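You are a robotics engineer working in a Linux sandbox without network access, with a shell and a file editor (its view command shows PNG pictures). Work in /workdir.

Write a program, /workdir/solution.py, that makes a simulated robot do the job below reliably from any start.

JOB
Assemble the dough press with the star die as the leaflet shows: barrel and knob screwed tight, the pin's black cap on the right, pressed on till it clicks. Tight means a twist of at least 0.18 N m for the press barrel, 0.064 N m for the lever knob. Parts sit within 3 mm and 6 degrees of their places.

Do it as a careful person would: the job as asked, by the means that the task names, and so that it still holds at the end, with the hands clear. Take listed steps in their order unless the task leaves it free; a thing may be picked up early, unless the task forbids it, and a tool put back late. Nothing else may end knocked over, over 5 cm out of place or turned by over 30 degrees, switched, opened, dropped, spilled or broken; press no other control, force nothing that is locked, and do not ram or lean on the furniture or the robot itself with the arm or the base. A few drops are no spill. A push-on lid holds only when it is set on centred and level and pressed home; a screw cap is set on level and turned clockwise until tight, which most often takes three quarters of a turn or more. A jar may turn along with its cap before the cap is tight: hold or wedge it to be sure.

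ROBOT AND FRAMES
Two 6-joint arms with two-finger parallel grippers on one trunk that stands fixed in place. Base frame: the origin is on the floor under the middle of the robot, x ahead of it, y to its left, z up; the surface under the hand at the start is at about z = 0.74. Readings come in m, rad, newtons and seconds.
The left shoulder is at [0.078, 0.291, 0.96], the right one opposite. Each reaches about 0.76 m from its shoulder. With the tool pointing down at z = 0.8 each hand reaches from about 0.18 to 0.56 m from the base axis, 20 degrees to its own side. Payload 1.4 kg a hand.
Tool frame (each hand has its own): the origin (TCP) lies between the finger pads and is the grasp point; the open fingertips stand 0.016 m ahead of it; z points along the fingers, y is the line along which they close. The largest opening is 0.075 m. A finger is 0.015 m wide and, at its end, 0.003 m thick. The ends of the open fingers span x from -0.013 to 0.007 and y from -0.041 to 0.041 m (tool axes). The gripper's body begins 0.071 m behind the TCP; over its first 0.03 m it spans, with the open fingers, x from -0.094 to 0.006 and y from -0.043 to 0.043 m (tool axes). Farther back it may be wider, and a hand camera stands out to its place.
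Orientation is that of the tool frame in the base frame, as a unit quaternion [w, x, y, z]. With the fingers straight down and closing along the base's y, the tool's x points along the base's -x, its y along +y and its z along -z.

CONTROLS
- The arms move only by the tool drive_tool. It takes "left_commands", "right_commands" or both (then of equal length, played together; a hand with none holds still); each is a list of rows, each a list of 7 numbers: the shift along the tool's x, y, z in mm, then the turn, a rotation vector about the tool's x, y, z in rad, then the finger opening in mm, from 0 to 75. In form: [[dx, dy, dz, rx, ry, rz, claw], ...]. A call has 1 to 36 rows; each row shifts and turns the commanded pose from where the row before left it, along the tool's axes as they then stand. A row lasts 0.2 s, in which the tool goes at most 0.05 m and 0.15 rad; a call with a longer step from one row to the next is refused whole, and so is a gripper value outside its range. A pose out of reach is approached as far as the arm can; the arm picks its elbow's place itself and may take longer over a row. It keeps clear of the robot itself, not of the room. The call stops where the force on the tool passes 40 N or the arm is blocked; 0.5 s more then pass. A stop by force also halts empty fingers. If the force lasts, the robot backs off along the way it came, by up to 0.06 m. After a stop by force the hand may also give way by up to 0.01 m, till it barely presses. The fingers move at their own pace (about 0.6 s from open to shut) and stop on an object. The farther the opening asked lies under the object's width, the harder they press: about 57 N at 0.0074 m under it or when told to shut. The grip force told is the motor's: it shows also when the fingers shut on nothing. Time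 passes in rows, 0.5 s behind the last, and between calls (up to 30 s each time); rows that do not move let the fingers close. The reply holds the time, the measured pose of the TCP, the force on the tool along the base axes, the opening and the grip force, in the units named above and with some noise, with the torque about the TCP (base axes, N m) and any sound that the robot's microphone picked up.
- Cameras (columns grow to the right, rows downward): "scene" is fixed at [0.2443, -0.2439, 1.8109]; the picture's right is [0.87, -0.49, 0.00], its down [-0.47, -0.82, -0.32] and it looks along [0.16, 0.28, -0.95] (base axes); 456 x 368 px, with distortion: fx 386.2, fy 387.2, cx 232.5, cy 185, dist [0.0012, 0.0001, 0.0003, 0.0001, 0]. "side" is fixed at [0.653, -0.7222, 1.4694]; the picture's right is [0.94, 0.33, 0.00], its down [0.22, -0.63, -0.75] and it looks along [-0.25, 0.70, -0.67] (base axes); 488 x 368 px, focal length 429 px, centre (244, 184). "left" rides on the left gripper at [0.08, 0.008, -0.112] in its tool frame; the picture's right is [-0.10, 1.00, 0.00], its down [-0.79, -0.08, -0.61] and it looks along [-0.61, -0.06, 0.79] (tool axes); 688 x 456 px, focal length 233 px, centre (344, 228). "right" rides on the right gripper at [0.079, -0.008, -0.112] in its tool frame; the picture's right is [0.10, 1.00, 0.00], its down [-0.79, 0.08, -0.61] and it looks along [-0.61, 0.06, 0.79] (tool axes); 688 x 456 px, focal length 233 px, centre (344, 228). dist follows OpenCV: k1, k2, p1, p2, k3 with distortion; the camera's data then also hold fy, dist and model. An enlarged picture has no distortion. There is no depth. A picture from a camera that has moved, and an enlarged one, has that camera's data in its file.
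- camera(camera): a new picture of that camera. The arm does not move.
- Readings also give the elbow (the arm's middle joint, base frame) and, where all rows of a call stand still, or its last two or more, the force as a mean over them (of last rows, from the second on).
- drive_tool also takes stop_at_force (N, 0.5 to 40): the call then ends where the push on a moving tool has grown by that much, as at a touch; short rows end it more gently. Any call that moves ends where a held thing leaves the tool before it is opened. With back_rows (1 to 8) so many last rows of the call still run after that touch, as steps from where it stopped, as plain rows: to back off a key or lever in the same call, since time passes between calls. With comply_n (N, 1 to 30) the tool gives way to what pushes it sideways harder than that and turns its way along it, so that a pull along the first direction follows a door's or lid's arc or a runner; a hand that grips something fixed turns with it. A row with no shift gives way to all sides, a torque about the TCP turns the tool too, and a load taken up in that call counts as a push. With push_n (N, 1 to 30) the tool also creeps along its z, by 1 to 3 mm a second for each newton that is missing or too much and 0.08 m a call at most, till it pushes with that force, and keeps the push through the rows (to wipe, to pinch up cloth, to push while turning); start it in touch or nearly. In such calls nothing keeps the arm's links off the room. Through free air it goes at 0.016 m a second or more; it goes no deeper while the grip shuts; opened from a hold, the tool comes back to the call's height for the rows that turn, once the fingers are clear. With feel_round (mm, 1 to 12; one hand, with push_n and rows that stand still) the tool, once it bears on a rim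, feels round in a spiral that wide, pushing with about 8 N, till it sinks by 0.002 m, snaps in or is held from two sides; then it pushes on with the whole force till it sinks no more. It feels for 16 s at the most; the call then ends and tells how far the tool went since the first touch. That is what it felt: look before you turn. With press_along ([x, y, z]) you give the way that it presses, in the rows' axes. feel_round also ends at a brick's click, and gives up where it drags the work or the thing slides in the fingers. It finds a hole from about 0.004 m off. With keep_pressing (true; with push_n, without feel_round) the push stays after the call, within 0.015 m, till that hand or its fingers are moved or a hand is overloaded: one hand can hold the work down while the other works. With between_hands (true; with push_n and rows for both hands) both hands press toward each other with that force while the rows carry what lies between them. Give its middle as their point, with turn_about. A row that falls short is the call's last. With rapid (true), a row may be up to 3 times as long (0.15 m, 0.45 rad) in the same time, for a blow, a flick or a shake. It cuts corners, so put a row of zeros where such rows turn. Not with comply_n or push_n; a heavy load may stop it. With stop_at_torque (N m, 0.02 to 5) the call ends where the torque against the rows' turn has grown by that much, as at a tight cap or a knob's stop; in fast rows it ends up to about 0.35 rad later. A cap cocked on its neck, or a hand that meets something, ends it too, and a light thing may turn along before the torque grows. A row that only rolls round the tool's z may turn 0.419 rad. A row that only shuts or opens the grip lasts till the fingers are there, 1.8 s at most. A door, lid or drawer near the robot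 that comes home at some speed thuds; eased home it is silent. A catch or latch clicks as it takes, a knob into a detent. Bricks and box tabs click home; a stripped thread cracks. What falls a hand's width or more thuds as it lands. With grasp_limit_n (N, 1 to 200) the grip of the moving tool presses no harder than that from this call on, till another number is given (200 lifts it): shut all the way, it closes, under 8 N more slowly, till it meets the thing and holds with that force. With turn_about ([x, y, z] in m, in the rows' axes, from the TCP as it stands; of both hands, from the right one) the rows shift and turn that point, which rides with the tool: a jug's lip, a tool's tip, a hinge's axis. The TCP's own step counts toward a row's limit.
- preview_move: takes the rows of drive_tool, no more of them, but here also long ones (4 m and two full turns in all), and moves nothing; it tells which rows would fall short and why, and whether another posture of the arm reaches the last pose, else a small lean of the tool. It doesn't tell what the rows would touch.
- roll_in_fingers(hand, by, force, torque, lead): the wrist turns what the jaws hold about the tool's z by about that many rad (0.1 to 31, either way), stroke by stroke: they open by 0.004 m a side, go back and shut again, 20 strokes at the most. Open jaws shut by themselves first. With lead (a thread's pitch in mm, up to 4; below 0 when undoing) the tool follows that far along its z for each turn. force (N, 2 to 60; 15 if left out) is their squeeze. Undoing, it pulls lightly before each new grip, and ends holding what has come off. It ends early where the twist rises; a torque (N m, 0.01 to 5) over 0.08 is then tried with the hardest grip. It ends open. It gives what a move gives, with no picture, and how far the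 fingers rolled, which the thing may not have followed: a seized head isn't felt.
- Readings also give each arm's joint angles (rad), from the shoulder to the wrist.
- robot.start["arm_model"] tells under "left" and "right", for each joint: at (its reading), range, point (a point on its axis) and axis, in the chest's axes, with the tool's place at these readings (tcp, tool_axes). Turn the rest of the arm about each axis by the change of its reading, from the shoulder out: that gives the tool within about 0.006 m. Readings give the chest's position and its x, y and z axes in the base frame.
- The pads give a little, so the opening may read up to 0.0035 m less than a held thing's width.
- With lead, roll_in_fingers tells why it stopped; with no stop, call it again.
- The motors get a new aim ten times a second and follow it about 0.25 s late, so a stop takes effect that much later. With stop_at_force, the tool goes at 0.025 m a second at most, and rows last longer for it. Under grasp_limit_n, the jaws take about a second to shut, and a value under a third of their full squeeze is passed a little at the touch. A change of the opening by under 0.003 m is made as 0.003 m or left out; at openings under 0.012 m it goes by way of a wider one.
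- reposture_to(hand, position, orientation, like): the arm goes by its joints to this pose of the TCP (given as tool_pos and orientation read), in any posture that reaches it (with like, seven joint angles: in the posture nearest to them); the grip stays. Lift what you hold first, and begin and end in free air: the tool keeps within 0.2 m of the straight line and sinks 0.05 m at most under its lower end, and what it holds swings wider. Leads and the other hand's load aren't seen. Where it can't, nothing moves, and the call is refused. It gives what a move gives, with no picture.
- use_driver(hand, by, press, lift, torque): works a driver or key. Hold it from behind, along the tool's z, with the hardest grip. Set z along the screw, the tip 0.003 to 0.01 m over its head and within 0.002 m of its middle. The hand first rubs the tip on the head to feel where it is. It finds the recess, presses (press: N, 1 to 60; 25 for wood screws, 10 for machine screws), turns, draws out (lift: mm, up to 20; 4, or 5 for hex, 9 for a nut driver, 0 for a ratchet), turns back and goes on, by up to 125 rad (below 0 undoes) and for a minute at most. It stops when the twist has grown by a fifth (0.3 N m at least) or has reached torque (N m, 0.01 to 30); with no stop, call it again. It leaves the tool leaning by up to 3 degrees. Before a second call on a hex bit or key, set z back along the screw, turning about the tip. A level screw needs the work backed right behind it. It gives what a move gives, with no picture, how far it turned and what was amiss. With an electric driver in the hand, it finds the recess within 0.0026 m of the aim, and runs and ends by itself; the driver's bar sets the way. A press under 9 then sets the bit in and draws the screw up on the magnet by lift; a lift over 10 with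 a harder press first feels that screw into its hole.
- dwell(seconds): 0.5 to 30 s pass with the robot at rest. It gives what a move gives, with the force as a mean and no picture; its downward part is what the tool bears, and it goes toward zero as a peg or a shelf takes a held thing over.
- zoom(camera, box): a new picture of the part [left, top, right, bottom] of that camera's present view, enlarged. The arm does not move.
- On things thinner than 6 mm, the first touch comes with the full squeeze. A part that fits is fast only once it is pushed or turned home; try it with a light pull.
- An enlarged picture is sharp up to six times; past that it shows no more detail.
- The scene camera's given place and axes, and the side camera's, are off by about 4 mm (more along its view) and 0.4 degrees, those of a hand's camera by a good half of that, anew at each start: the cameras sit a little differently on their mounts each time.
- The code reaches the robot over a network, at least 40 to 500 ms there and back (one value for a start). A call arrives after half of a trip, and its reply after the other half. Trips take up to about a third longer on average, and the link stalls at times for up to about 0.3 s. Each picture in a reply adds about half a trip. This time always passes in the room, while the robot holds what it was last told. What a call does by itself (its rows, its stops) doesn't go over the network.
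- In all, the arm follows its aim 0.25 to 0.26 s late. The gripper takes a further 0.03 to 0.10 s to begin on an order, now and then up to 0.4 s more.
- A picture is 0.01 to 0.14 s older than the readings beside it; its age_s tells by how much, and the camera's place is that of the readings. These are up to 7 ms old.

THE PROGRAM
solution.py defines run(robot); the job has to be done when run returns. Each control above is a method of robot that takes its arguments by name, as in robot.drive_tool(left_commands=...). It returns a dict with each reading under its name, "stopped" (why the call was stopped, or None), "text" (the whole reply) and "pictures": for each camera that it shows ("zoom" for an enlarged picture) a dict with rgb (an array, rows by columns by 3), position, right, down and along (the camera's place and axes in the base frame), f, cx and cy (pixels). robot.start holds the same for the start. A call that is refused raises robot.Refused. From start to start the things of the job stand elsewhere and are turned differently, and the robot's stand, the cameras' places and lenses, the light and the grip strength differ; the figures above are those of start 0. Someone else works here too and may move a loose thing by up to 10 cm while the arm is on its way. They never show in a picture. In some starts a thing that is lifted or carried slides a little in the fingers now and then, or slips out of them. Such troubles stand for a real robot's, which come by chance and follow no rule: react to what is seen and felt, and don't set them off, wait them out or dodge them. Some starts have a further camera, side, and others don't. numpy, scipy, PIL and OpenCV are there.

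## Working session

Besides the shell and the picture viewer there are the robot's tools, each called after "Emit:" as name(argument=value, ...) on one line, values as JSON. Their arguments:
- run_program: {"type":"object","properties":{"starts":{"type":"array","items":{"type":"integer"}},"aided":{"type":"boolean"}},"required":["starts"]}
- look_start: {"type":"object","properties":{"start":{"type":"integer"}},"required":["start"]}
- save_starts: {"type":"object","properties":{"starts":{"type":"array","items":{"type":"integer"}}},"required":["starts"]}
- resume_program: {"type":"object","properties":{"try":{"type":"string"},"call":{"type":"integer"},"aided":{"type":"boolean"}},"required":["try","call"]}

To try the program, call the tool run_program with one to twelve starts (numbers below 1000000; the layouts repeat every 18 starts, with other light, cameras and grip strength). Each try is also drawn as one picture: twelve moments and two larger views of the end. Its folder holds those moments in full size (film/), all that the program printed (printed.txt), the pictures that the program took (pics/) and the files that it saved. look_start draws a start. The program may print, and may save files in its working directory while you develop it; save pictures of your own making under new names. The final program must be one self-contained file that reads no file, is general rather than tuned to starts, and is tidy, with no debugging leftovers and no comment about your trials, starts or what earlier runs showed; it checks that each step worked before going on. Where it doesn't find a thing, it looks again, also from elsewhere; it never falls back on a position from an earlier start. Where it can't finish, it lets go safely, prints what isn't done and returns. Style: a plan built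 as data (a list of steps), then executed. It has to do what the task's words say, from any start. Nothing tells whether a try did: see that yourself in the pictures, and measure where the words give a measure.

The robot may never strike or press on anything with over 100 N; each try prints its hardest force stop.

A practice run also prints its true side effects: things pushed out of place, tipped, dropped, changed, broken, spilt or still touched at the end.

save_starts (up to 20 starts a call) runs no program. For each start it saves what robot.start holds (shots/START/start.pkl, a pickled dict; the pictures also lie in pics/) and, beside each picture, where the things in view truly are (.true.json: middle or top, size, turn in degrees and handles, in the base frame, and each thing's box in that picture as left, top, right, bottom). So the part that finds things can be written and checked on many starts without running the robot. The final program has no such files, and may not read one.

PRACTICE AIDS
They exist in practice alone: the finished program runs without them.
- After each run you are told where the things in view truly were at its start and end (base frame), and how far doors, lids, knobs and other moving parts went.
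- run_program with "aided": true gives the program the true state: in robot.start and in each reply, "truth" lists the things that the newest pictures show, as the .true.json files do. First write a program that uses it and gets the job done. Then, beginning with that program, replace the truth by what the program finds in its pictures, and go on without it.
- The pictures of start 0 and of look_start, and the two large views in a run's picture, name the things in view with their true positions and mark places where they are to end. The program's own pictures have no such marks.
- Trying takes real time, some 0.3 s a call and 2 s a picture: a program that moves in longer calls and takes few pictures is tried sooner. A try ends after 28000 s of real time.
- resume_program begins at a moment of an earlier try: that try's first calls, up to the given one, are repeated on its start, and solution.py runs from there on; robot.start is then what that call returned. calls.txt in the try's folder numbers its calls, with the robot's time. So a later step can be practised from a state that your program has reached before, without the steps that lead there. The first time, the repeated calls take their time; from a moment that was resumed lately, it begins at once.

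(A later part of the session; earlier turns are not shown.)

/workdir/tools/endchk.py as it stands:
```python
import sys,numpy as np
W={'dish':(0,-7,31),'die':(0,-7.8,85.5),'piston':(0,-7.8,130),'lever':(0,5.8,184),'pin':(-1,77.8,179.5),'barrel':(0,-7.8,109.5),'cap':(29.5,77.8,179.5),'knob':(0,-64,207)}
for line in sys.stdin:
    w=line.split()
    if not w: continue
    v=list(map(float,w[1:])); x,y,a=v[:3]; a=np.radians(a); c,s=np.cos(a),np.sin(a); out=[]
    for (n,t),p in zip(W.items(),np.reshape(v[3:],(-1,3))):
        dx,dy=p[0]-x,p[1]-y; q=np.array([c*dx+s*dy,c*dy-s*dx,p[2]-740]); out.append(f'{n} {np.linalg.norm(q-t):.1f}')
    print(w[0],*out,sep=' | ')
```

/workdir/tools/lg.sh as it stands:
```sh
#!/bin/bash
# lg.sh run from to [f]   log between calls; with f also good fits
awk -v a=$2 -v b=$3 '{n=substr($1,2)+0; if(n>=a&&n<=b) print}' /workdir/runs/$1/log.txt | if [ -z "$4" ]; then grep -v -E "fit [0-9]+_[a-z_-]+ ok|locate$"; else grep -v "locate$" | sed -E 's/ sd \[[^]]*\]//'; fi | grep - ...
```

Emit:
run_program(starts=[75,76,77,78,79,80,81,82,85,88])

```text
start 75: the program ran to its end; ended at 1081 s after 666 calls; force stops 0; side effects: none; picture: runs/048_start75/film.png
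truly, at the start (base frame, m): press stand middle [0.518, 0.049, 0.837], turned 86.0 degrees; catch dish middle [0.299, 0.258, 0.751], turned -52.0 degrees; star die middle [0.318, 0.065, 0.747], turned 30.0 degrees; press piston middle [0.567, -0.22, 0.777], turned -67.0 degrees; press lever middle [0.495, 0.332, 0.756], turned 63.0 degrees; pivot pin middle [0.374, 0.16, 0.78], turned 116.0 degrees; press barrel middle [0.509, -0.116, 0.766], turned 118.0 degrees; pin cap middle [0.389, -0.137, 0.749], turned 30.0 degrees; lever knob middle [0.369, -0.064, 0.757], turned -17.0 degrees; salt dough tub middle [0.358, -0.38, 0.771], turned -78.0 degrees; pin block middle [0.374, 0.16, 0.762], turned -64.0 degrees; brown carton left bottom flap middle [0.323, -0.565, 0.748], turned to 0.0 degrees (shut 90.0, open 0.0); brown carton front bottom flap middle [0.319, -0.595, 0.742], turned to 0.0 degrees (shut 90.0, open 0.0); brown carton left wall middle [0.403, -0.565, 0.748], turned to 2.0 degrees (shut 90.0, open 0.0); play colour box middle [0.483, -0.375, 0.765], turned -97.0 degrees; brown carton middle [0.403, -0.595, 0.742], turned -90.0 degrees
truly, at the end (base frame, m): press stand middle [0.489, 0.034, 0.837], turned -101.0 degrees; catch dish middle [0.483, 0.033, 0.771], turned -23.0 degrees; star die middle [0.482, 0.035, 0.825], turned 63.0 degrees; press piston middle [0.482, 0.035, 0.87], turned -51.0 degrees; press lever middle [0.493, 0.032, 0.924], turned -101.0 degrees; pivot pin middle [0.565, 0.021, 0.919], turned 169.0 degrees; press barrel middle [0.482, 0.035, 0.85], turned -128.0 degrees; pin cap middle [0.559, -0.011, 0.919], turned -11.0 degrees; lever knob middle [0.425, 0.045, 0.947], turned 46.0 degrees; door lever middle [0.088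, 0.522, 1.021], turned to -0.0 degrees (shut 0.0, open 40.0); salt dough tub middle [0.358, -0.38, 0.771], turned -78.0 degrees; pin block middle [0.373, 0.161, 0.762], turned -64.0 degrees; noodle die middle [0.328, -0.15, 0.747], turned 90.0 degrees; play colour box middle [0.483, -0.375, 0.765], turned -97.0 degrees; brown carton left bottom flap middle [0.323, -0.565, 0.748], turned to 0.0 degrees (shut 90.0, open 0.0); brown carton front bottom flap middle [0.319, -0.595, 0.742], turned to 0.0 degrees (shut 90.0, open 0.0)
truly, parts that move: brown carton left bottom flap turns from 90 (shut) to 0 (open) degrees: 0 at the start, 0 to 0 on the way, 0 at the end; brown carton front bottom flap turns from 90 (shut) to 0 (open) degrees: 0 at the start, 0 to 0 on the way, 0 at the end; brown carton left wall turns from 90 (shut) to 0 (open) degrees: 2 at the start, 2 to 2 on the way, 2 at the end; door lever turns from 0 (shut) to 40 (open) degrees: -0 at the start, -0 to -0 on the way, -0 at the end; brown carton left top flap turns from 90 (shut) to 0 (open) degrees: 0 at the start, 0 to 0 on the way, 0 at the end
end 666 1080s cpu 60

start 76: the program ran to its end; ended at 1184 s after 755 calls; force stops 0; side effects: none; picture: runs/048_start76/film.png
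truly, at the start (base frame, m): 
truly, at the end (base frame, m): press stand middle [0.506, 0.125, 0.837], turned -104.0 degrees; catch dish middle [0.5, 0.126, 0.771], turned 50.0 degrees; star die middle [0.499, 0.127, 0.825], turned 140.0 degrees; press piston middle [0.499, 0.128, 0.87], turned 146.0 degrees; press lever middle [0.512, 0.124, 0.924], turned -104.0 degrees; pivot pin middle [0.582, 0.108, 0.919], turned 167.0 degrees; press barrel middle [0.499, 0.127, 0.85], turned -16.0 degrees; pin cap middle [0.575, 0.077, 0.919], turned 166.0 degrees; lever knob middle [0.445, 0.141, 0.947], turned -177.0 degrees; salt dough tub middle [0.408, -0.33, 0.771], turned -78.0 degrees; brown carton left bottom flap middle [0.373, -0.515, 0.748], turned to 0.0 degrees (shut 90.0, open 0.0); pin block middle [0.478, 0.247, 0.762], turned -124.0 degrees; brown carton front bottom flap middle [0.369, -0.545, 0.742], turned to 0.0 degrees (shut 90.0, open 0.0); noodle die middle [0.378, -0.1, 0.747], turned 90.0 degrees; brown carton left wall middle [0.453, -0.515, 0.748], turned to 2.0 degrees (shut 90.0, open 0.0); play colour box middle [0.533, -0.325, 0.765], turned -97.0 degrees
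truly, parts that move: brown carton left bottom flap turns from 90 (shut) to 0 (open) degrees: 0 at the start, 0 to 0 on the way, 0 at the end; brown carton front bottom flap turns from 90 (shut) to 0 (open) degrees: 0 at the start, 0 to 0 on the way, 0 at the end; brown carton left wall turns from 90 (shut) to 0 (open) degrees: 2 at the start, 2 to 2 on the way, 2 at the end; brown carton left top flap turns from 90 (shut) to 0 (open) degrees: 0 at the start, 0 to 0 on the way, 0 at the end
[138 194s] trouble with 'set the barrel on the neck': the barrel is not where it was
[167 243s] trouble with 'set the barrel on the neck': the barrel is not where it was
end 755 1184s cpu 73

start 77: the program ran to its end; ended at 1479 s after 712 calls; force stops 0; side effects: none; picture: runs/048_start77/film.png
truly, at the start (base frame, m): press stand middle [0.507, 0.091, 0.837], turned -93.0 degrees; catch dish middle [0.288, 0.168, 0.751], turned 102.0 degrees; star die middle [0.462, -0.161, 0.747], turned 91.0 degrees; press piston middle [0.406, 0.219, 0.777], turned 180.0 degrees; press lever middle [0.346, 0.335, 0.756], turned 97.0 degrees; pivot pin middle [0.515, 0.202, 0.78], turned 117.0 degrees; press barrel middle [0.588, -0.067, 0.766], turned 136.0 degrees; pin cap middle [0.397, -0.179, 0.749], turned -41.0 degrees; lever knob middle [0.466, -0.089, 0.757], turned 25.0 degrees; noodle die middle [0.328, -0.15, 0.747], turned 90.0 degrees; pin block middle [0.515, 0.202, 0.762], turned -63.0 degrees; salt dough tub middle [0.358, -0.38, 0.771], turned -78.0 degrees; play colour box middle [0.483, -0.375, 0.765], turned -97.0 degrees; door lever middle [0.089, 0.522, 1.021], turned to -0.0 degrees (shut 0.0, open 40.0)
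truly, at the end (base frame, m): press stand middle [0.461, 0.07, 0.837], turned -105.0 degrees; catch dish middle [0.455, 0.071, 0.771], turned 152.0 degrees; star die middle [0.454, 0.072, 0.825], turned 123.0 degrees; press piston middle [0.453, 0.072, 0.87], turned 161.0 degrees; press lever middle [0.466, 0.068, 0.924], turned -105.0 degrees; pivot pin middle [0.536, 0.051, 0.919], turned 165.0 degrees; press barrel middle [0.453, 0.072, 0.85], turned -101.0 degrees; pin cap middle [0.528, 0.02, 0.919], turned -15.0 degrees; lever knob middle [0.399, 0.086, 0.947], turned 24.0 degrees; door lever middle [0.089, 0.522, 1.021], turned to -0.0 degrees (shut 0.0, open 40.0); salt dough tub middle [0.358, -0.38, 0.771], turned -78.0 degrees; noodle die middle [0.328, -0.15, 0.747], turned 90.0 degrees; play colour box middle [0.483, -0.375, 0.765], turned -97.0 degrees; brown carton left bottom flap middle [0.323, -0.565, 0.748], turned to 0.0 degrees (shut 90.0, open 0.0); brown carton front bottom flap middle [0.319, -0.595, 0.742], turned to 0.0 degrees (shut 90.0, open 0.0); brown carton left wall middle [0.403, -0.565, 0.748], turned to 2.0 degrees (shut 90.0, open 0.0)
truly, parts that move: door lever turns from 0 (shut) to 40 (open) degrees: -0 at the start, -0 to -0 on the way, -0 at the end; brown carton left bottom flap turns from 90 (shut) to 0 (open) degrees: 0 at the start, 0 to 0 on the way, 0 at the end; brown carton front bottom flap turns from 90 (shut) to 0 (open) degrees: 0 at the start, 0 to 0 on the way, 0 at the end; brown carton left wall turns from 90 (shut) to 0 (open) degrees: 2 at the start, 2 to 2 on the way, 2 at the end; brown carton left top flap turns from 90 (shut) to 0 (open) degrees: 0 at the start, 0 to 0 on the way, 0 at the end
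end 712 1479s cpu 61

start 78: the program ran to its end; ended at 1154 s after 772 calls; force stops 0; side effects: none; picture: runs/048_start78/film.png
truly, at the start (base frame, m): press stand middle [0.607, 0.071, 0.837], turned -8.0 degrees; catch dish middle [0.379, 0.309, 0.751], turned -139.0 degrees; star die middle [0.426, 0.034, 0.747], turned -83.0 degrees; press piston middle [0.455, -0.087, 0.777], turned -39.0 degrees; press lever middle [0.534, 0.272, 0.756], turned -60.0 degrees; pivot pin middle [0.443, 0.152, 0.78], turned 107.0 degrees; press barrel middle [0.587, -0.157, 0.766], turned -179.0 degrees; pin cap middle [0.444, -0.229, 0.749], turned 132.0 degrees; lever knob middle [0.454, -0.175, 0.757], turned 73.0 degrees; noodle die middle [0.378, -0.2, 0.747], turned 90.0 degrees; pin block middle [0.443, 0.152, 0.762], turned -73.0 degrees; salt dough tub middle [0.408, -0.43, 0.771], turned -78.0 degrees
truly, at the end (base frame, m): press stand middle [0.488, 0.021, 0.837], turned -99.0 degrees; catch dish middle [0.482, 0.022, 0.771], turned -150.0 degrees; star die middle [0.48, 0.023, 0.825], turned -76.0 degrees; press piston middle [0.48, 0.023, 0.87], turned -38.0 degrees; press lever middle [0.493, 0.021, 0.924], turned -99.0 degrees; pivot pin middle [0.565, 0.011, 0.919], turned 171.0 degrees; press barrel middle [0.481, 0.023, 0.85], turned 147.0 degrees; pin cap middle [0.56, -0.021, 0.919], turned -7.0 degrees; lever knob middle [0.424, 0.032, 0.947], turned 138.0 degrees; salt dough tub middle [0.408, -0.43, 0.771], turned -78.0 degrees; noodle die middle [0.378, -0.2, 0.747], turned 90.0 degrees; pin block middle [0.444, 0.152, 0.762], turned -74.0 degrees; door middle [-0.15, 0.472, 0.999], turned to 0.0 degrees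 (shut 0.0, open 100.0); play colour box middle [0.533, -0.425, 0.765], turned -97.0 degrees; brown carton left bottom flap middle [0.373, -0.615, 0.748], turned to 0.0 degrees (shut 90.0, open 0.0); brown carton front bottom flap middle [0.369, -0.645, 0.742], turned to 0.0 degrees (shut 90.0, open 0.0)
truly, parts that move: door turns from 0 (shut) to 100 (open) degrees: 0 at the start, 0 to 0 on the way, 0 at the end; brown carton left bottom flap turns from 90 (shut) to 0 (open) degrees: 0 at the start, 0 to 0 on the way, 0 at the end; brown carton front bottom flap turns from 90 (shut) to 0 (open) degrees: 0 at the start, 0 to 0 on the way, 0 at the end; brown carton left wall turns from 90 (shut) to 0 (open) degrees: 2 at the start, 2 to 2 on the way, 2 at the end; brown carton left top flap turns from 90 (shut) to 0 (open) degrees: 0 at the start, 0 to 0 on the way, 0 at the end
[347 520s] trouble with 'lay the lever in the slot': the left arm was stopped: stopped in row 5 (left hand): the held thing left the tool; the commanded pose is now the measured one
end 772 1154s cpu 66

start 79: the program ran to its end; ended at 1026 s after 656 calls; force stops 0; side effects: none; picture: runs/048_start79/film.png
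truly, at the start (base frame, m): press stand middle [0.496, 0.088, 0.837], turned -88.0 degrees; catch dish middle [0.326, 0.316, 0.751], turned -92.0 degrees; star die middle [0.31, -0.022, 0.747], turned 122.0 degrees; press piston middle [0.44, -0.127, 0.777], turned 175.0 degrees; press lever middle [0.445, 0.376, 0.756], turned 55.0 degrees; pivot pin middle [0.544, 0.265, 0.78], turned 51.0 degrees; press barrel middle [0.528, -0.046, 0.775], turned 87.0 degrees; pin cap middle [0.443, -0.027, 0.749], turned -164.0 degrees; lever knob middle [0.382, -0.013, 0.757], turned 116.0 degrees; salt dough tub middle [0.358, -0.33, 0.771], turned -78.0 degrees; brown carton left bottom flap middle [0.323, -0.515, 0.748], turned to 0.0 degrees (shut 90.0, open 0.0); brown carton front bottom flap middle [0.319, -0.545, 0.742], turned to 0.0 degrees (shut 90.0, open 0.0); brown carton left wall middle [0.403, -0.515, 0.748], turned to 2.0 degrees (shut 90.0, open 0.0); brown carton middle [0.403, -0.545, 0.742], turned -90.0 degrees; play colour box middle [0.483, -0.325, 0.765], turned -97.0 degrees; brown carton left top flap middle [0.483, -0.515, 0.748], turned to 0.0 degrees (shut 90.0, open 0.0)
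truly, at the end (base frame, m): press stand middle [0.468, 0.117, 0.837], turned -105.0 degrees; catch dish middle [0.462, 0.119, 0.771], turned -132.0 degrees; star die middle [0.46, 0.119, 0.825], turned 150.0 degrees; press piston middle [0.461, 0.119, 0.87], turned -159.0 degrees; press lever middle [0.474, 0.115, 0.924], turned -106.0 degrees; pivot pin middle [0.543, 0.098, 0.919], turned 165.0 degrees; press barrel middle [0.461, 0.119, 0.85], turned 101.0 degrees; pin cap middle [0.535, 0.067, 0.919], turned -15.0 degrees; lever knob middle [0.407, 0.133, 0.947], turned -171.0 degrees; door lever middle [0.089, 0.572, 1.021], turned to -0.0 degrees (shut 0.0, open 40.0); salt dough tub middle [0.358, -0.33, 0.771], turned -78.0 degrees; brown carton left bottom flap middle [0.323, -0.515, 0.748], turned to 0.0 degrees (shut 90.0, open 0.0); brown carton front bottom flap middle [0.319, -0.545, 0.742], turned to 0.0 degrees (shut 90.0, open 0.0); play colour box middle [0.483, -0.325, 0.765], turned -97.0 degrees; brown carton left wall middle [0.403, -0.515, 0.748], turned to 2.0 degrees (shut 90.0, open 0.0); noodle die middle [0.328, -0.1, 0.747], turned 90.0 degrees
truly, parts that move: brown carton left bottom flap turns from 90 (shut) to 0 (open) degrees: 0 at the start, 0 to 0 on the way, 0 at the end; brown carton front bottom flap turns from 90 (shut) to 0 (open) degrees: 0 at the start, 0 to 0 on the way, 0 at the end; brown carton left wall turns from 90 (shut) to 0 (open) degrees: 2 at the start, 2 to 2 on the way, 2 at the end; brown carton left top flap turns from 90 (shut) to 0 (open) degrees: 0 at the start, 0 to 0 on the way, 0 at the end; door lever turns from 0 (shut) to 40 (open) degrees: -0 at the start, -0 to -0 on the way, -0 at the end
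end 656 1026s cpu 53

start 80: the program ran to its end; ended at 1104 s after 724 calls; force stops 0; side effects: none; picture: runs/048_start80/film.png
truly, at the start (base frame, m): press stand middle [0.415, 0.034, 0.837], turned -86.0 degrees; catch dish middle [0.565, 0.154, 0.751], turned -156.0 degrees; star die middle [0.231, -0.042, 0.747], turned -17.0 degrees; press piston middle [0.439, -0.247, 0.777], turned 77.0 degrees; press lever middle [0.329, 0.262, 0.756], turned 123.0 degrees; pivot pin middle [0.367, 0.137, 0.78], turned 86.0 degrees; press barrel middle [0.507, -0.102, 0.766], turned 127.0 degrees; pin cap middle [0.363, -0.151, 0.749], turned -131.0 degrees; lever knob middle [0.337, -0.084, 0.757], turned -167.0 degrees; pin block middle [0.367, 0.137, 0.762], turned -94.0 degrees; noodle die middle [0.278, -0.2, 0.747], turned 90.0 degrees; salt dough tub middle [0.308, -0.43, 0.771], turned -78.0 degrees; play colour box middle [0.433, -0.425, 0.765], turned -97.0 degrees
truly, at the end (base frame, m): press stand middle [0.451, 0.0, 0.837], turned -106.0 degrees; catch dish middle [0.445, 0.0, 0.771], turned -158.0 degrees; star die middle [0.443, 0.001, 0.825], turned 56.0 degrees; press piston middle [0.444, 0.002, 0.87], turned 105.0 degrees; press lever middle [0.455, -0.002, 0.924], turned -106.0 degrees; pivot pin middle [0.526, -0.02, 0.919], turned 164.0 degrees; press barrel middle [0.443, 0.002, 0.85], turned -105.0 degrees; pin cap middle [0.517, -0.051, 0.919], turned 164.0 degrees; lever knob middle [0.388, 0.018, 0.947], turned -110.0 degrees; salt dough tub middle [0.308, -0.43, 0.771], turned -78.0 degrees; noodle die middle [0.278, -0.2, 0.747], turned 90.0 degrees; play colour box middle [0.433, -0.425, 0.765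], turned -97.0 degrees; pin block middle [0.368, 0.136, 0.762], turned -94.0 degrees; brown carton left bottom flap middle [0.273, -0.615, 0.748], turned to 0.0 degrees (shut 90.0, open 0.0); brown carton left wall middle [0.353, -0.615, 0.748], turned to 2.0 degrees (shut 90.0, open 0.0); brown carton front bottom flap middle [0.269, -0.645, 0.742], turned to 0.0 degrees (shut 90.0, open 0.0)
truly, parts that move: door lever turns from 0 (shut) to 40 (open) degrees: -0 at the start, -0 to -0 on the way, -0 at the end; brown carton left bottom flap turns from 90 (shut) to 0 (open) degrees: 0 at the start, 0 to 0 on the way, 0 at the end; brown carton left wall turns from 90 (shut) to 0 (open) degrees: 2 at the start, 2 to 2 on the way, 2 at the end; brown carton front bottom flap turns from 90 (shut) to 0 (open) degrees: 0 at the start, 0 to 0 on the way, 0 at the end; brown carton left top flap turns from 90 (shut) to 0 (open) degrees: 0 at the start, 0 to 0 on the way, 0 at the end
end 724 1104s cpu 66

start 81: the program ran to its end; ended at 1179 s after 754 calls; force stops 0; side effects: none; picture: runs/048_start81/film.png
truly, at the start (base frame, m): press stand middle [0.517, 0.052, 0.837], turned -82.0 degrees; catch dish middle [0.348, 0.351, 0.751], turned 46.0 degrees; star die middle [0.396, -0.153, 0.747], turned 57.0 degrees; press piston middle [0.284, 0.004, 0.777], turned 74.0 degrees; press lever middle [0.452, 0.185, 0.756], turned -78.0 degrees; pivot pin middle [0.321, 0.077, 0.78], turned 75.0 degrees; press barrel middle [0.559, -0.122, 0.766], turned 112.0 degrees; pin cap middle [0.421, -0.255, 0.749], turned 124.0 degrees; lever knob middle [0.475, -0.099, 0.757], turned 34.0 degrees; pin block middle [0.321, 0.077, 0.762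], turned -105.0 degrees; noodle die middle [0.328, -0.15, 0.747], turned 90.0 degrees; salt dough tub middle [0.358, -0.38, 0.771], turned -78.0 degrees; play colour box middle [0.483, -0.375, 0.765], turned -97.0 degrees
truly, at the end (base frame, m): press stand middle [0.466, 0.124, 0.837], turned -112.0 degrees; catch dish middle [0.46, 0.127, 0.771], turned 18.0 degrees; star die middle [0.459, 0.127, 0.825], turned 66.0 degrees; press piston middle [0.459, 0.128, 0.87], turned 107.0 degrees; press lever middle [0.471, 0.122, 0.924], turned -112.0 degrees; pivot pin middle [0.538, 0.096, 0.919], turned 158.0 degrees; press barrel middle [0.459, 0.127, 0.85], turned -105.0 degrees; pin cap middle [0.526, 0.066, 0.919], turned 158.0 degrees; lever knob middle [0.406, 0.148, 0.947], turned 116.0 degrees; salt dough tub middle [0.358, -0.38, 0.771], turned -78.0 degrees; noodle die middle [0.328, -0.15, 0.747], turned 90.0 degrees; play colour box middle [0.483, -0.375, 0.765], turned -97.0 degrees; brown carton left bottom flap middle [0.323, -0.565, 0.748], turned to 0.0 degrees (shut 90.0, open 0.0); pin block middle [0.322, 0.076, 0.762], turned -105.0 degrees; brown carton front bottom flap middle [0.319, -0.595, 0.742], turned to 0.0 degrees (shut 90.0, open 0.0); brown carton left wall middle [0.403, -0.565, 0.748], turned to 2.0 degrees (shut 90.0, open 0.0)
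truly, parts that move: brown carton left bottom flap turns from 90 (shut) to 0 (open) degrees: 0 at the start, 0 to 0 on the way, 0 at the end; brown carton front bottom flap turns from 90 (shut) to 0 (open) degrees: 0 at the start, 0 to 0 on the way, 0 at the end; brown carton left wall turns from 90 (shut) to 0 (open) degrees: 2 at the start, 2 to 2 on the way, 2 at the end; door lever turns from 0 (shut) to 40 (open) degrees: -0 at the start, -0 to -0 on the way, -0 at the end; brown carton left top flap turns from 90 (shut) to 0 (open) degrees: 0 at the start, 0 to 0 on the way, 0 at the end
[465 693s] trouble with 'set the knob on the stud': the knob is not where it was
end 754 1179s cpu 73

start 82: the program ran to its end; ended at 1051 s after 709 calls; force stops 0; side effects: none; picture: runs/048_start82/film.png
truly, at the start (base frame, m): press stand middle [0.548, 0.019, 0.837], turned -94.0 degrees; catch dish middle [0.372, 0.138, 0.751], turned -45.0 degrees; star die middle [0.449, -0.094, 0.747], turned 28.0 degrees; press piston middle [0.534, -0.192, 0.777], turned 168.0 degrees; press lever middle [0.44, 0.239, 0.756], turned 88.0 degrees; pivot pin middle [0.499, 0.138, 0.78], turned 70.0 degrees; press barrel middle [0.605, -0.143, 0.766], turned 90.0 degrees; pin cap middle [0.44, -0.268, 0.749], turned 177.0 degrees; lever knob middle [0.346, -0.033, 0.757], turned 173.0 degrees; noodle die middle [0.378, -0.2, 0.747], turned 90.0 degrees; pin block middle [0.499, 0.138, 0.762], turned -110.0 degrees; salt dough tub middle [0.408, -0.43, 0.771], turned -78.0 degrees; door lever middle [0.138, 0.472, 1.021], turned to -0.0 degrees (shut 0.0, open 40.0); play colour box middle [0.533, -0.425, 0.765], turned -97.0 degrees
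truly, at the end (base frame, m): press stand middle [0.493, 0.022, 0.837], turned -106.0 degrees; catch dish middle [0.487, 0.024, 0.771], turned -4.0 degrees; star die middle [0.486, 0.024, 0.825], turned 57.0 degrees; press piston middle [0.486, 0.024, 0.87], turned 179.0 degrees; press lever middle [0.498, 0.02, 0.924], turned -107.0 degrees; pivot pin middle [0.568, 0.001, 0.919], turned 163.0 degrees; press barrel middle [0.486, 0.024, 0.85], turned -101.0 degrees; pin cap middle [0.558, -0.03, 0.919], turned 163.0 degrees; lever knob middle [0.431, 0.041, 0.947], turned -115.0 degrees; door lever middle [0.138, 0.472, 1.021], turned to -0.0 degrees (shut 0.0, open 40.0); salt dough tub middle [0.408, -0.43, 0.771], turned -78.0 degrees; noodle die middle [0.378, -0.2, 0.747], turned 90.0 degrees; door middle [-0.15, 0.472, 0.999], turned to 0.0 degrees (shut 0.0, open 100.0); play colour box middle [0.533, -0.425, 0.765], turned -97.0 degrees; brown carton left bottom flap middle [0.373, -0.615, 0.748], turned to 0.0 degrees (shut 90.0, open 0.0); pin block middle [0.498, 0.138, 0.762], turned -109.0 degrees
truly, parts that move: door lever turns from 0 (shut) to 40 (open) degrees: -0 at the start, -0 to -0 on the way, -0 at the end; door turns from 0 (shut) to 100 (open) degrees: 0 at the start, 0 to 0 on the way, 0 at the end; brown carton left bottom flap turns from 90 (shut) to 0 (open) degrees: 0 at the start, 0 to 0 on the way, 0 at the end; brown carton front bottom flap turns from 90 (shut) to 0 (open) degrees: 0 at the start, 0 to 0 on the way, 0 at the end; brown carton left wall turns from 90 (shut) to 0 (open) degrees: 2 at the start, 2 to 2 on the way, 2 at the end; brown carton left top flap turns from 90 (shut) to 0 (open) degrees: 0 at the start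, 0 to 0 on the way, 0 at the end
[74 105s] trouble with 'slide the dish under the shelf': the dish is not where it was
end 709 1051s cpu 62

start 85: the program ran to its end; ended at 1134 s after 749 calls; force stops 0; side effects: none; picture: runs/048_start85/film.png
truly, at the start (base frame, m): 
truly, at the end (base frame, m): press stand middle [0.492, -0.06, 0.837], turned -105.0 degrees; catch dish middle [0.486, -0.059, 0.771], turned 75.0 degrees; star die middle [0.484, -0.059, 0.825], turned 135.0 degrees; press piston middle [0.485, -0.058, 0.87], turned -32.0 degrees; press lever middle [0.496, -0.062, 0.924], turned -105.0 degrees; pivot pin middle [0.567, -0.079, 0.919], turned -15.0 degrees; press barrel middle [0.485, -0.058, 0.85], turned -125.0 degrees; pin cap middle [0.558, -0.11, 0.919], turned -15.0 degrees; lever knob middle [0.428, -0.044, 0.947], turned 138.0 degrees; door lever middle [0.138, 0.472, 1.021], turned to -0.0 degrees (shut 0.0, open 40.0); salt dough tub middle [0.408, -0.43, 0.771], turned -78.0 degrees; noodle die middle [0.378, -0.2, 0.747], turned 90.0 degrees; door middle [-0.15, 0.472, 0.999], turned to 0.0 degrees (shut 0.0, open 100.0); pin block middle [0.404, 0.095, 0.762], turned -126.0 degrees; play colour box middle [0.533, -0.425, 0.765], turned -97.0 degrees; brown carton left bottom flap middle [0.373, -0.615, 0.748], turned to 0.0 degrees (shut 90.0, open 0.0)
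truly, parts that move: brown carton left bottom flap turns from 90 (shut) to 0 (open) degrees: 0 at the start, 0 to 0 on the way, 0 at the end; brown carton front bottom flap turns from 90 (shut) to 0 (open) degrees: 0 at the start, 0 to 0 on the way, 0 at the end; brown carton left wall turns from 90 (shut) to 0 (open) degrees: 2 at the start, 2 to 2 on the way, 2 at the end; door lever turns from 0 (shut) to 40 (open) degrees: -0 at the start, -0 to -0 on the way, -0 at the end; door turns from 0 (shut) to 100 (open) degrees: 0 at the start, 0 to 0 on the way, 0 at the end
[112 179s] trouble with 'slide the dish under the shelf': the left arm did not get where it was sent
end 749 1134s cpu 66

start 88: the program ran to its end; ended at 1308 s after 787 calls; force stops 0; side effects: none; picture: runs/048_start88/film.png
truly, at the start (base frame, m): press stand middle [0.61, 0.077, 0.837], turned -1.0 degrees; catch dish middle [0.489, 0.098, 0.751], turned 107.0 degrees; star die middle [0.474, -0.061, 0.747], turned 105.0 degrees; press piston middle [0.355, 0.04, 0.777], turned 30.0 degrees; press lever middle [0.546, 0.296, 0.756], turned -89.0 degrees; pivot pin middle [0.414, 0.129, 0.78], turned 101.0 degrees; press barrel middle [0.625, -0.156, 0.766], turned 106.0 degrees; pin cap middle [0.32, -0.188, 0.749], turned 132.0 degrees; lever knob middle [0.473, -0.149, 0.757], turned 31.0 degrees; pin block middle [0.414, 0.129, 0.762], turned -79.0 degrees; salt dough tub middle [0.408, -0.43, 0.771], turned -78.0 degrees; brown carton left bottom flap middle [0.373, -0.615, 0.748], turned to 0.0 degrees (shut 90.0, open 0.0); door lever middle [0.139, 0.472, 1.021], turned to -0.0 degrees (shut 0.0, open 40.0); brown carton front bottom flap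 middle [0.369, -0.645, 0.742], turned to 0.0 degrees (shut 90.0, open 0.0); brown carton left wall middle [0.453, -0.615, 0.748], turned to 2.0 degrees (shut 90.0, open 0.0); play colour box middle [0.533, -0.425, 0.765], turned -97.0 degrees
truly, at the end (base frame, m): press stand middle [0.497, -0.032, 0.837], turned -98.0 degrees; catch dish middle [0.491, -0.033, 0.771], turned 134.0 degrees; star die middle [0.49, -0.032, 0.825], turned 113.0 degrees; press piston middle [0.49, -0.031, 0.87], turned 37.0 degrees; press lever middle [0.502, -0.032, 0.924], turned -98.0 degrees; pivot pin middle [0.574, -0.041, 0.919], turned 172.0 degrees; press barrel middle [0.49, -0.031, 0.849], turned -171.0 degrees; pin cap middle [0.569, -0.073, 0.919], turned -5.0 degrees; lever knob middle [0.432, -0.022, 0.947], turned 110.0 degrees; door lever middle [0.139, 0.472, 1.021], turned to -0.0 degrees (shut 0.0, open 40.0); salt dough tub middle [0.408, -0.43, 0.771], turned -78.0 degrees; noodle die middle [0.378, -0.2, 0.747], turned 90.0 degrees; pin block middle [0.415, 0.128, 0.762], turned -80.0 degrees; door middle [-0.15, 0.472, 0.999], turned to 0.0 degrees (shut 0.0, open 100.0); play colour box middle [0.533, -0.425, 0.765], turned -97.0 degrees; brown carton left bottom flap middle [0.373, -0.615, 0.748], turned to 0.0 degrees (shut 90.0, open 0.0)
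truly, parts that move: brown carton left bottom flap turns from 90 (shut) to 0 (open) degrees: 0 at the start, 0 to 0 on the way, 0 at the end; door lever turns from 0 (shut) to 40 (open) degrees: -0 at the start, -0 to -0 on the way, -0 at the end; brown carton front bottom flap turns from 90 (shut) to 0 (open) degrees: 0 at the start, 0 to 0 on the way, 0 at the end; brown carton left wall turns from 90 (shut) to 0 (open) degrees: 2 at the start, 2 to 2 on the way, 2 at the end; door turns from 0 (shut) to 100 (open) degrees: 0 at the start, 0 to 0 on the way, 0 at the end; brown carton left top flap turns from 90 (shut) to 0 (open) degrees: 0 at the start, 0 to 0 on the way, 0 at the end
[29 29s] trouble with 'measure the hands against the stand': the stand is not where it was
end 787 1308s cpu 68
```

```bash
cd /workdir; python3 tools/endchk.py <<EOF
75 489 34 -101 483 33 771 482 35 825 482 35 870 493 32 924 565 21 919 482 35 850 559 -11 919 425 45 947
76 506 125 -104 500 126 771 499 127 825 499 128 870 512 124 924 582 108 919 499 127 850 575 77 919 445 141 947
77 461 70 -105 455 71 771 454 72 825 453 72 870 466 68 924 536 51 919 453 72 850 528 20 919 399 86 947
78 488 21 -99 482 22 771 480 23 825 480 23 870 493 21 924 565 11 919 481 23 850 560 -21 919 424 32 947
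79 468 117 -105 462 119 771 460 119 825 461 119 870 474 115 924 543 98 919 461 119 850 535 67 919 407 133 947
80 451 0 -106 445 0 771 443 1 825 444 2 870 455 -2 924 526 -20 919 443 2 850 517 -51 919 388 18 947
81 466 124 -112 460 127 771 459 127 825 459 128 870 471 122 924 538 96 919 459 127 850 526 66 919 406 148 947
82 493 22 -106 487 24 771 486 24 825 486 24 870 498 20 924 568 1 919 486 24 850 558 -30 919 431 41 947
85 492 -60 -105 486 -59 771 484 -59 825 485 -58 870 496 -62 924 567 -79 919 485 -58 850 558 -110 919 428 -44 947
88 497 -32 -98 491 -33 771 490 -32 825 490 -31 870 502 -32 924 574 -41 919 490 -31 849 569 -73 919 432 -22 947
EOF
for s in 75 76 77 78 79 80 81 82 85 88; do echo "$s snap $(grep -c 'heard: snap' runs/048_start$s/log.txt) other: $(grep 'heard' runs/048_start$s/log.txt | grep -v snap | sed -E 's/ +/ /g' | tr '\n' ';') stiff: $(grep -E 'stroke .*0.04 ->' runs/048_start$s/log.txt | sed -E 's/.*-> //; s/T .*angle//' | tr '\n' ';')"; done; tools/lg.sh 048_start85 100 120 | cut -c1-220;  tools/lg.sh 048_start88 20 45 | cut -c1-200; tools/lg.sh 048_start78 340 380 | grep -v " fit " | cut -c1-200
```

```text
75 | dish 2.5 | die 1.0 | piston 0.8 | lever 1.9 | pin 1.1 | barrel 1.0 | cap 1.5 | knob 1.7
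76 | dish 1.1 | die 0.8 | piston 1.2 | lever 0.5 | pin 1.0 | barrel 0.8 | cap 1.0 | knob 1.2
77 | dish 1.1 | die 0.7 | piston 0.5 | lever 0.8 | pin 0.7 | barrel 0.7 | cap 1.5 | knob 0.6
78 | dish 0.9 | die 1.0 | piston 0.8 | lever 1.2 | pin 1.3 | barrel 1.2 | cap 0.9 | knob 1.3
79 | dish 0.8 | die 0.7 | piston 0.5 | lever 0.6 | pin 0.7 | barrel 0.7 | cap 1.5 | knob 1.0
80 | dish 2.1 | die 1.4 | piston 0.5 | lever 1.6 | pin 0.7 | barrel 0.7 | cap 1.5 | knob 1.5
81 | dish 0.6 | die 0.6 | piston 1.1 | lever 0.4 | pin 0.7 | barrel 0.6 | cap 1.9 | knob 0.7
82 | dish 0.7 | die 0.7 | piston 0.5 | lever 0.7 | pin 0.7 | barrel 0.7 | cap 2.8 | knob 1.4
85 | dish 1.1 | die 1.2 | piston 0.5 | lever 1.7 | pin 0.7 | barrel 0.7 | cap 2.1 | knob 2.3
88 | dish 2.2 | die 1.4 | piston 0.7 | lever 1.1 | pin 1.0 | barrel 0.9 | cap 1.4 | knob 2.0
75 snap 1 other:  stiff: (0.01, True)  1;(0.02, True)  1;
76 snap 1 other:  stiff: (0.04, True)  2;(0.03, True)  2;
77 snap 1 other:  stiff: (0.01, True)  1;(0.04, True)  2;
78 snap 1 other:  stiff: (0.02, True)  1;(0.03, True)  2;
79 snap 1 other:  stiff: (0.02, True)  1;(0.03, True)  2;
80 snap 1 other:  stiff: (0.00, True)  0;(0.03, True)  2;
81 snap 1 other:  stiff: (0.02, True)  1;(0.05, True)  3;
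82 snap 1 other:  stiff: (0.01, True)  1;(0.02, True)  1;
85 snap 1 other:  stiff: (0.02, True)  1;(0.02, True)  1;
88 snap 1 other:  stiff: (0.01, True)  0;(0.01, True)  1;
[105 164s] pick <dish left hold 11 mark 0.57 rest None> 
[107 176s] LAG left off 15 [4. 37. 17. -2. -7. 6.] [[-0.0, -3.0, -1.0, 3.0, 0.0, 0.0], [5.0, 17.0, 12.0, 9.0, 6.0, 6.0]] travel
[111 178s] LAG left off 36 [3. 50. 7. 36. -27. -15.] [[-0.0, -3.0, -1.0, 3.0, 0.0, 0.0], [5.0, 17.0, 12.0, 9.0, 6.0, 6.0]] settle
[112 179s] TROUBLE the left arm did not get where it was sent check_arrival<ca<move<settle<align<slide_dish
[112 179s] PRINT trouble with 'slide the dish under the shelf': the left arm did not get where it was sent
[119 192s] survey .. 
[119 192s] STEP 4 slide the dish under the shelf cpu 23
[119 192s] plan_haul dish .. -> <dish left hold 11 mark 0.63 rest None> 
[22 9s] STEP 1 measure the hands against the stand cpu 3
[28 29s] fit 0032_stand BAD sup 0.28 cov 0.39 n 775 f 468 moved [-8.5 -1.2 -2.4 -0. 0.9 -0.2] sd [0.3 0.6 0.4 0.2 0.3 0.2] sight
[28 29s] fit 0033_stand BAD sup 0.30 cov 0.44 n 765 f 468 moved [-9.4 -6.9 -1.9 -0.4 1.1 -1.5] sd [0.3 0.6 0.4 0.2 0.3 0.2] sight
[29 29s] fit 0034_stand BAD sup 0.27 cov 0.40 n 699 f 429 moved [-8.5 -1.7 -2.5 0. 1. -0.2] sd [0.3 0.7 0.5 0.3 0.3 0.2] sight
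[29 29s] fit 0035_stand BAD sup 0.32 cov 0.46 n 694 f 429 moved [-10.9 -2.8 1.9 -0.3 0.5 -1.5] sd [0.3 0.8 0.5 0.2 0.3 0.2] sight
[29 29s] fit 0036_stand BAD sup 0.33 cov 0.46 n 696 f 429 moved [-11.3 -3.3 2.1 -0.3 0.7 -1.5] sd [0.3 0.8 0.5 0.3 0.3 0.2] sight
[29 29s] fit 0038_stand BAD sup 0.11 cov 0.46 n 680 f 429 moved [-41.2 -26. -16.1 -2.2 3.7 -1.5] sd [0.9 1.2 0.8 0.4 0.4 0.5] sight
[29 29s] fit 0039_stand BAD sup 0.37 cov 0.58 n 658 f 429 moved [-10.6 -24.9 -1. -1.1 1.8 -2.] sd [0.3 0.7 0.4 0.3 0.3 0.2] sight
[29 29s] fit 0040_stand BAD sup 0.32 cov 0.46 n 694 f 429 moved [-11.3 -3.3 2.1 -0.3 0.8 -1.5] sd [0.3 0.8 0.6 0.3 0.3 0.2] sight
[29 29s] fit 0041_stand BAD sup 0.12 cov 0.33 n 667 f 429 moved [-40.7 -9.7 -35.3 1.6 4.4 -0.8] sd [0.9 1.5 0.7 0.4 0.3 0.5] sight
[29 29s] fit 0042_stand BAD sup 0.24 cov 0.51 n 613 f 429 moved [9.4 -24. 34. -3.7 -2. 0.6] sd [0.5 0.8 0.5 0.2 0.3 0.3] sight
[29 29s] TROUBLE the stand is not where it was see_stand<measure_hand<calibrate
[29 29s] PRINT trouble with 'measure the hands against the stand': the stand is not where it was
[34 38s] survey .. 
[34 38s] STEP 1 measure the hands against the stand cpu 7
[347 520s] STOP drive_tool stopped in row 5 (left hand): the held thing left the tool; the commanded pose is now the measured one
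[347 520s] TROUBLE the left arm was stopped: stopped in row 5 (left hand): the held thing left the tool; the commanded pose is now the measured one move<pick<fetch<lay_lever
[347 520s] PRINT trouble with 'lay the lever in the slot': the left arm was stopped: stopped in row 5 (left hand): the held thing left the tool; the commanded pose is now the measured one
[355 532s] survey .. 
[356 532s] STEP 9 lay the lever in the slot cpu 39
[365 548s] examine lever 
[365 548s] plan_haul lever .. -> <lever left hold 38 mark 0.57 rest None> 
[376 562s] pick <lever left hold 38 mark 0.57 rest None> 
```

```bash
cd /workdir; cat tools/t31.py | head -30; python3 tools/t31.py | cut -c1-200 | tail -n 45; cat tools/t45.py
```

```text
import glob,re,os,collections
picks=collections.Counter()
for run in sorted(glob.glob('/workdir/runs/0[3-9][0-9]_start*')):
    if not os.path.exists(run+'/log.txt'): continue
    plan=[(int(m[1]),m[2]) for m in re.finditer(r'\[(\d+) \d+s\] +plan_haul .*?-> <(.*?) mark',open(run+'/log.txt').read())]
    held={}
    ev=[]
    for line in open(run+'/moves.txt'):
        if line.startswith('ARR'): continue
        c=int(line.split()[0])
        for m in re.finditer(r'(left|right) n(\d+) claw (\d+) .*?gap (\S+) grip (\S+)',line):
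            h,n,claw,gap,grip=m[1],int(m[2]),int(m[3]),float(m[4]),float(m[5])
            what=[p for k,p in plan if k<=c][-1:] 
            if claw>0: held.pop(h,None); continue
            if 'grasp_limit' in line and gap>4: held[h]=(c,gap,grip); continue
            if h in held and (grip<0.4*held[h][2] or abs(gap-held[h][1])>2.5):
                ev.append(f'call {c} (+{c-held[h][0]}) n{n} {what} gap {held[h][1]}->{gap} grip {held[h][2]}->{grip}'); held.pop(h)
    if ev: print(run[-12:],*ev,sep='\n   ')
/033_start11
   call 127 (+1) n5 ['lever left hold 10'] gap 15.6->0.0 grip 36.8->45.0
/036_start15
   call 143 (+3) n22 ['barrel left hold 1'] gap 49.0->0.0 grip 29.7->10.5
   call 181 (+3) n19 ['knob left hold 2'] gap 32.9->0.0 grip 28.5->41.6
   call 420 (+3) n20 ['lever left hold 7'] gap 15.6->0.0 grip 37.2->0.1
s/036_start2
   call 256 (+5) n21 ['piston right hold 4'] gap 23.0->0.0 grip 29.5->19.3
s/037_start2
   call 364 (+1) n5 ['lever left hold 38'] gap 15.8->0.0 grip 38.1->46.4
/038_start17
   call 272 (+5) n4 ['lever left hold 66'] gap 6.7->0.0 grip 42.5->0.0
/040_start42
   call 287 (+1) n5 ['lever left hold 38'] gap 15.6->16.5 grip 42.8->0.0
   call 334 (+1) n5 ['lever left hold 38'] gap 15.6->16.3 grip 42.7->0.4
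   call 383 (+1) n5 ['lever left hold 84'] gap 21.5->5.0 grip 41.1->0.2
/040_start47
   call 286 (+1) n5 ['lever left hold 38'] gap 15.6->0.0 grip 36.2->39.7
/041_start48
   call 340 (+1) n5 ['lever left hold 8'] gap 15.8->9.7 grip 35.5->0.0
/043_start43
   call 65 (+3) n18 ['dish left hold 9'] gap 52.8->0.0 grip 26.1->38.3
   call 304 (+4) n19 ['pin left hold 10'] gap 20.5->0.0 grip 52.6->41.1
/043_start45
   call 127 (+4) n9 ['lever left hold 8'] gap 15.8->0.0 grip 36.7->45.3
   call 531 (+4) n22 ['pin left hold 10'] gap 20.5->0.0 grip 59.4->40.7
   call 641 (+3) n18 ['cap right hold 0'] gap 20.9->0.0 grip 60.1->46.3
   call 735 (+3) n36 ['cap right hold 10'] gap 20.9->0.0 grip 59.8->45.4
/043_start54
   call 102 (+3) n16 ['die left hold 4'] gap 41.8->0.0 grip 26.4->43.7
   call 415 (+3) n15 ['cap right hold 2'] gap 20.7->0.0 grip 56.8->43.4
   call 552 (+3) n16 ['knob left hold 3'] gap 32.6->0.0 grip 27.8->44.2
/043_start56
   call 277 (+6) n3 ['lever left hold 0'] gap 15.6->16.0 grip 36.7->0.2
   call 415 (+3) n16 ['pin left hold 8'] gap 20.6->0.0 grip 59.7->46.2
/044_start57
   call 165 (+3) n36 ['barrel right hold 35'] gap 48.3->28.6 grip 26.9->0.1
/044_start60
   call 116 (+1) n5 ['dish left hold 9'] gap 53.2->38.8 grip 24.7->0.1
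   call 198 (+1) n5 ['barrel right hold 1'] gap 49.0->49.8 grip 30.7->0.1
   call 433 (+1) n14 ['pin left hold 8'] gap 20.6->0.0 grip 52.3->40.4
/045_start58
   call 420 (+3) n35 ['cap right hold 5'] gap 20.7->0.0 grip 58.0->29.8
/048_start78
   call 347 (+1) n5 ['lever left hold 38'] gap 15.6->0.0 grip 42.5->0.1
from fake import *
np.set_printoptions(precision=2,suppress=True,linewidth=200)
def reach(name,rest,yaw,rs):
    h=HANDLING[name]; out=[]
    base=turn(EZ,yaw)@rest; mid=middle_of(name,base); base=shift(-mid[0],-mid[1])@base
    flat=(base@h.rolls[None]@h.holds[:,None]).reshape(-1,4,4)
    gap=h.widths.max()+9
    ok=(carry_balls(flat,hand_balls(gap))@[0,0,1,-1]).min(1)>1
    flat=flat[ok]; body=Body(SHAPES[name],base)
    ok=np.array([min(body.gaps(carry_balls(backed(t,h.lift*EZ*s),hand_balls(gap))).min() for s in (0,.4))>2 for t in flat]); flat=flat[ok]
    for r in rs:
        t=shift(60+r,300,740)@flat
        out.append(len(t) and comfort(*[joints_for('left',backed(t,h.lift*EZ*s)) for s in (0,.4,1)]).max()>0)
    good=np.array(rs)[np.array(out,bool)]
    return good.max() if len(good) else 0
rs=list(range(300,741,10))
for name in SEATS:
    for k,rest in enumerate(RESTS[name]+TOPPLED.get(name,[])):
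        yaws=[0] if is_round(name,rest) else np.arange(0,360,30)*DEG
        print(name,round(np.degrees(np.arccos(rest[2,2]))),[int(reach(name,rest,y,rs)) for y in yaws])
```

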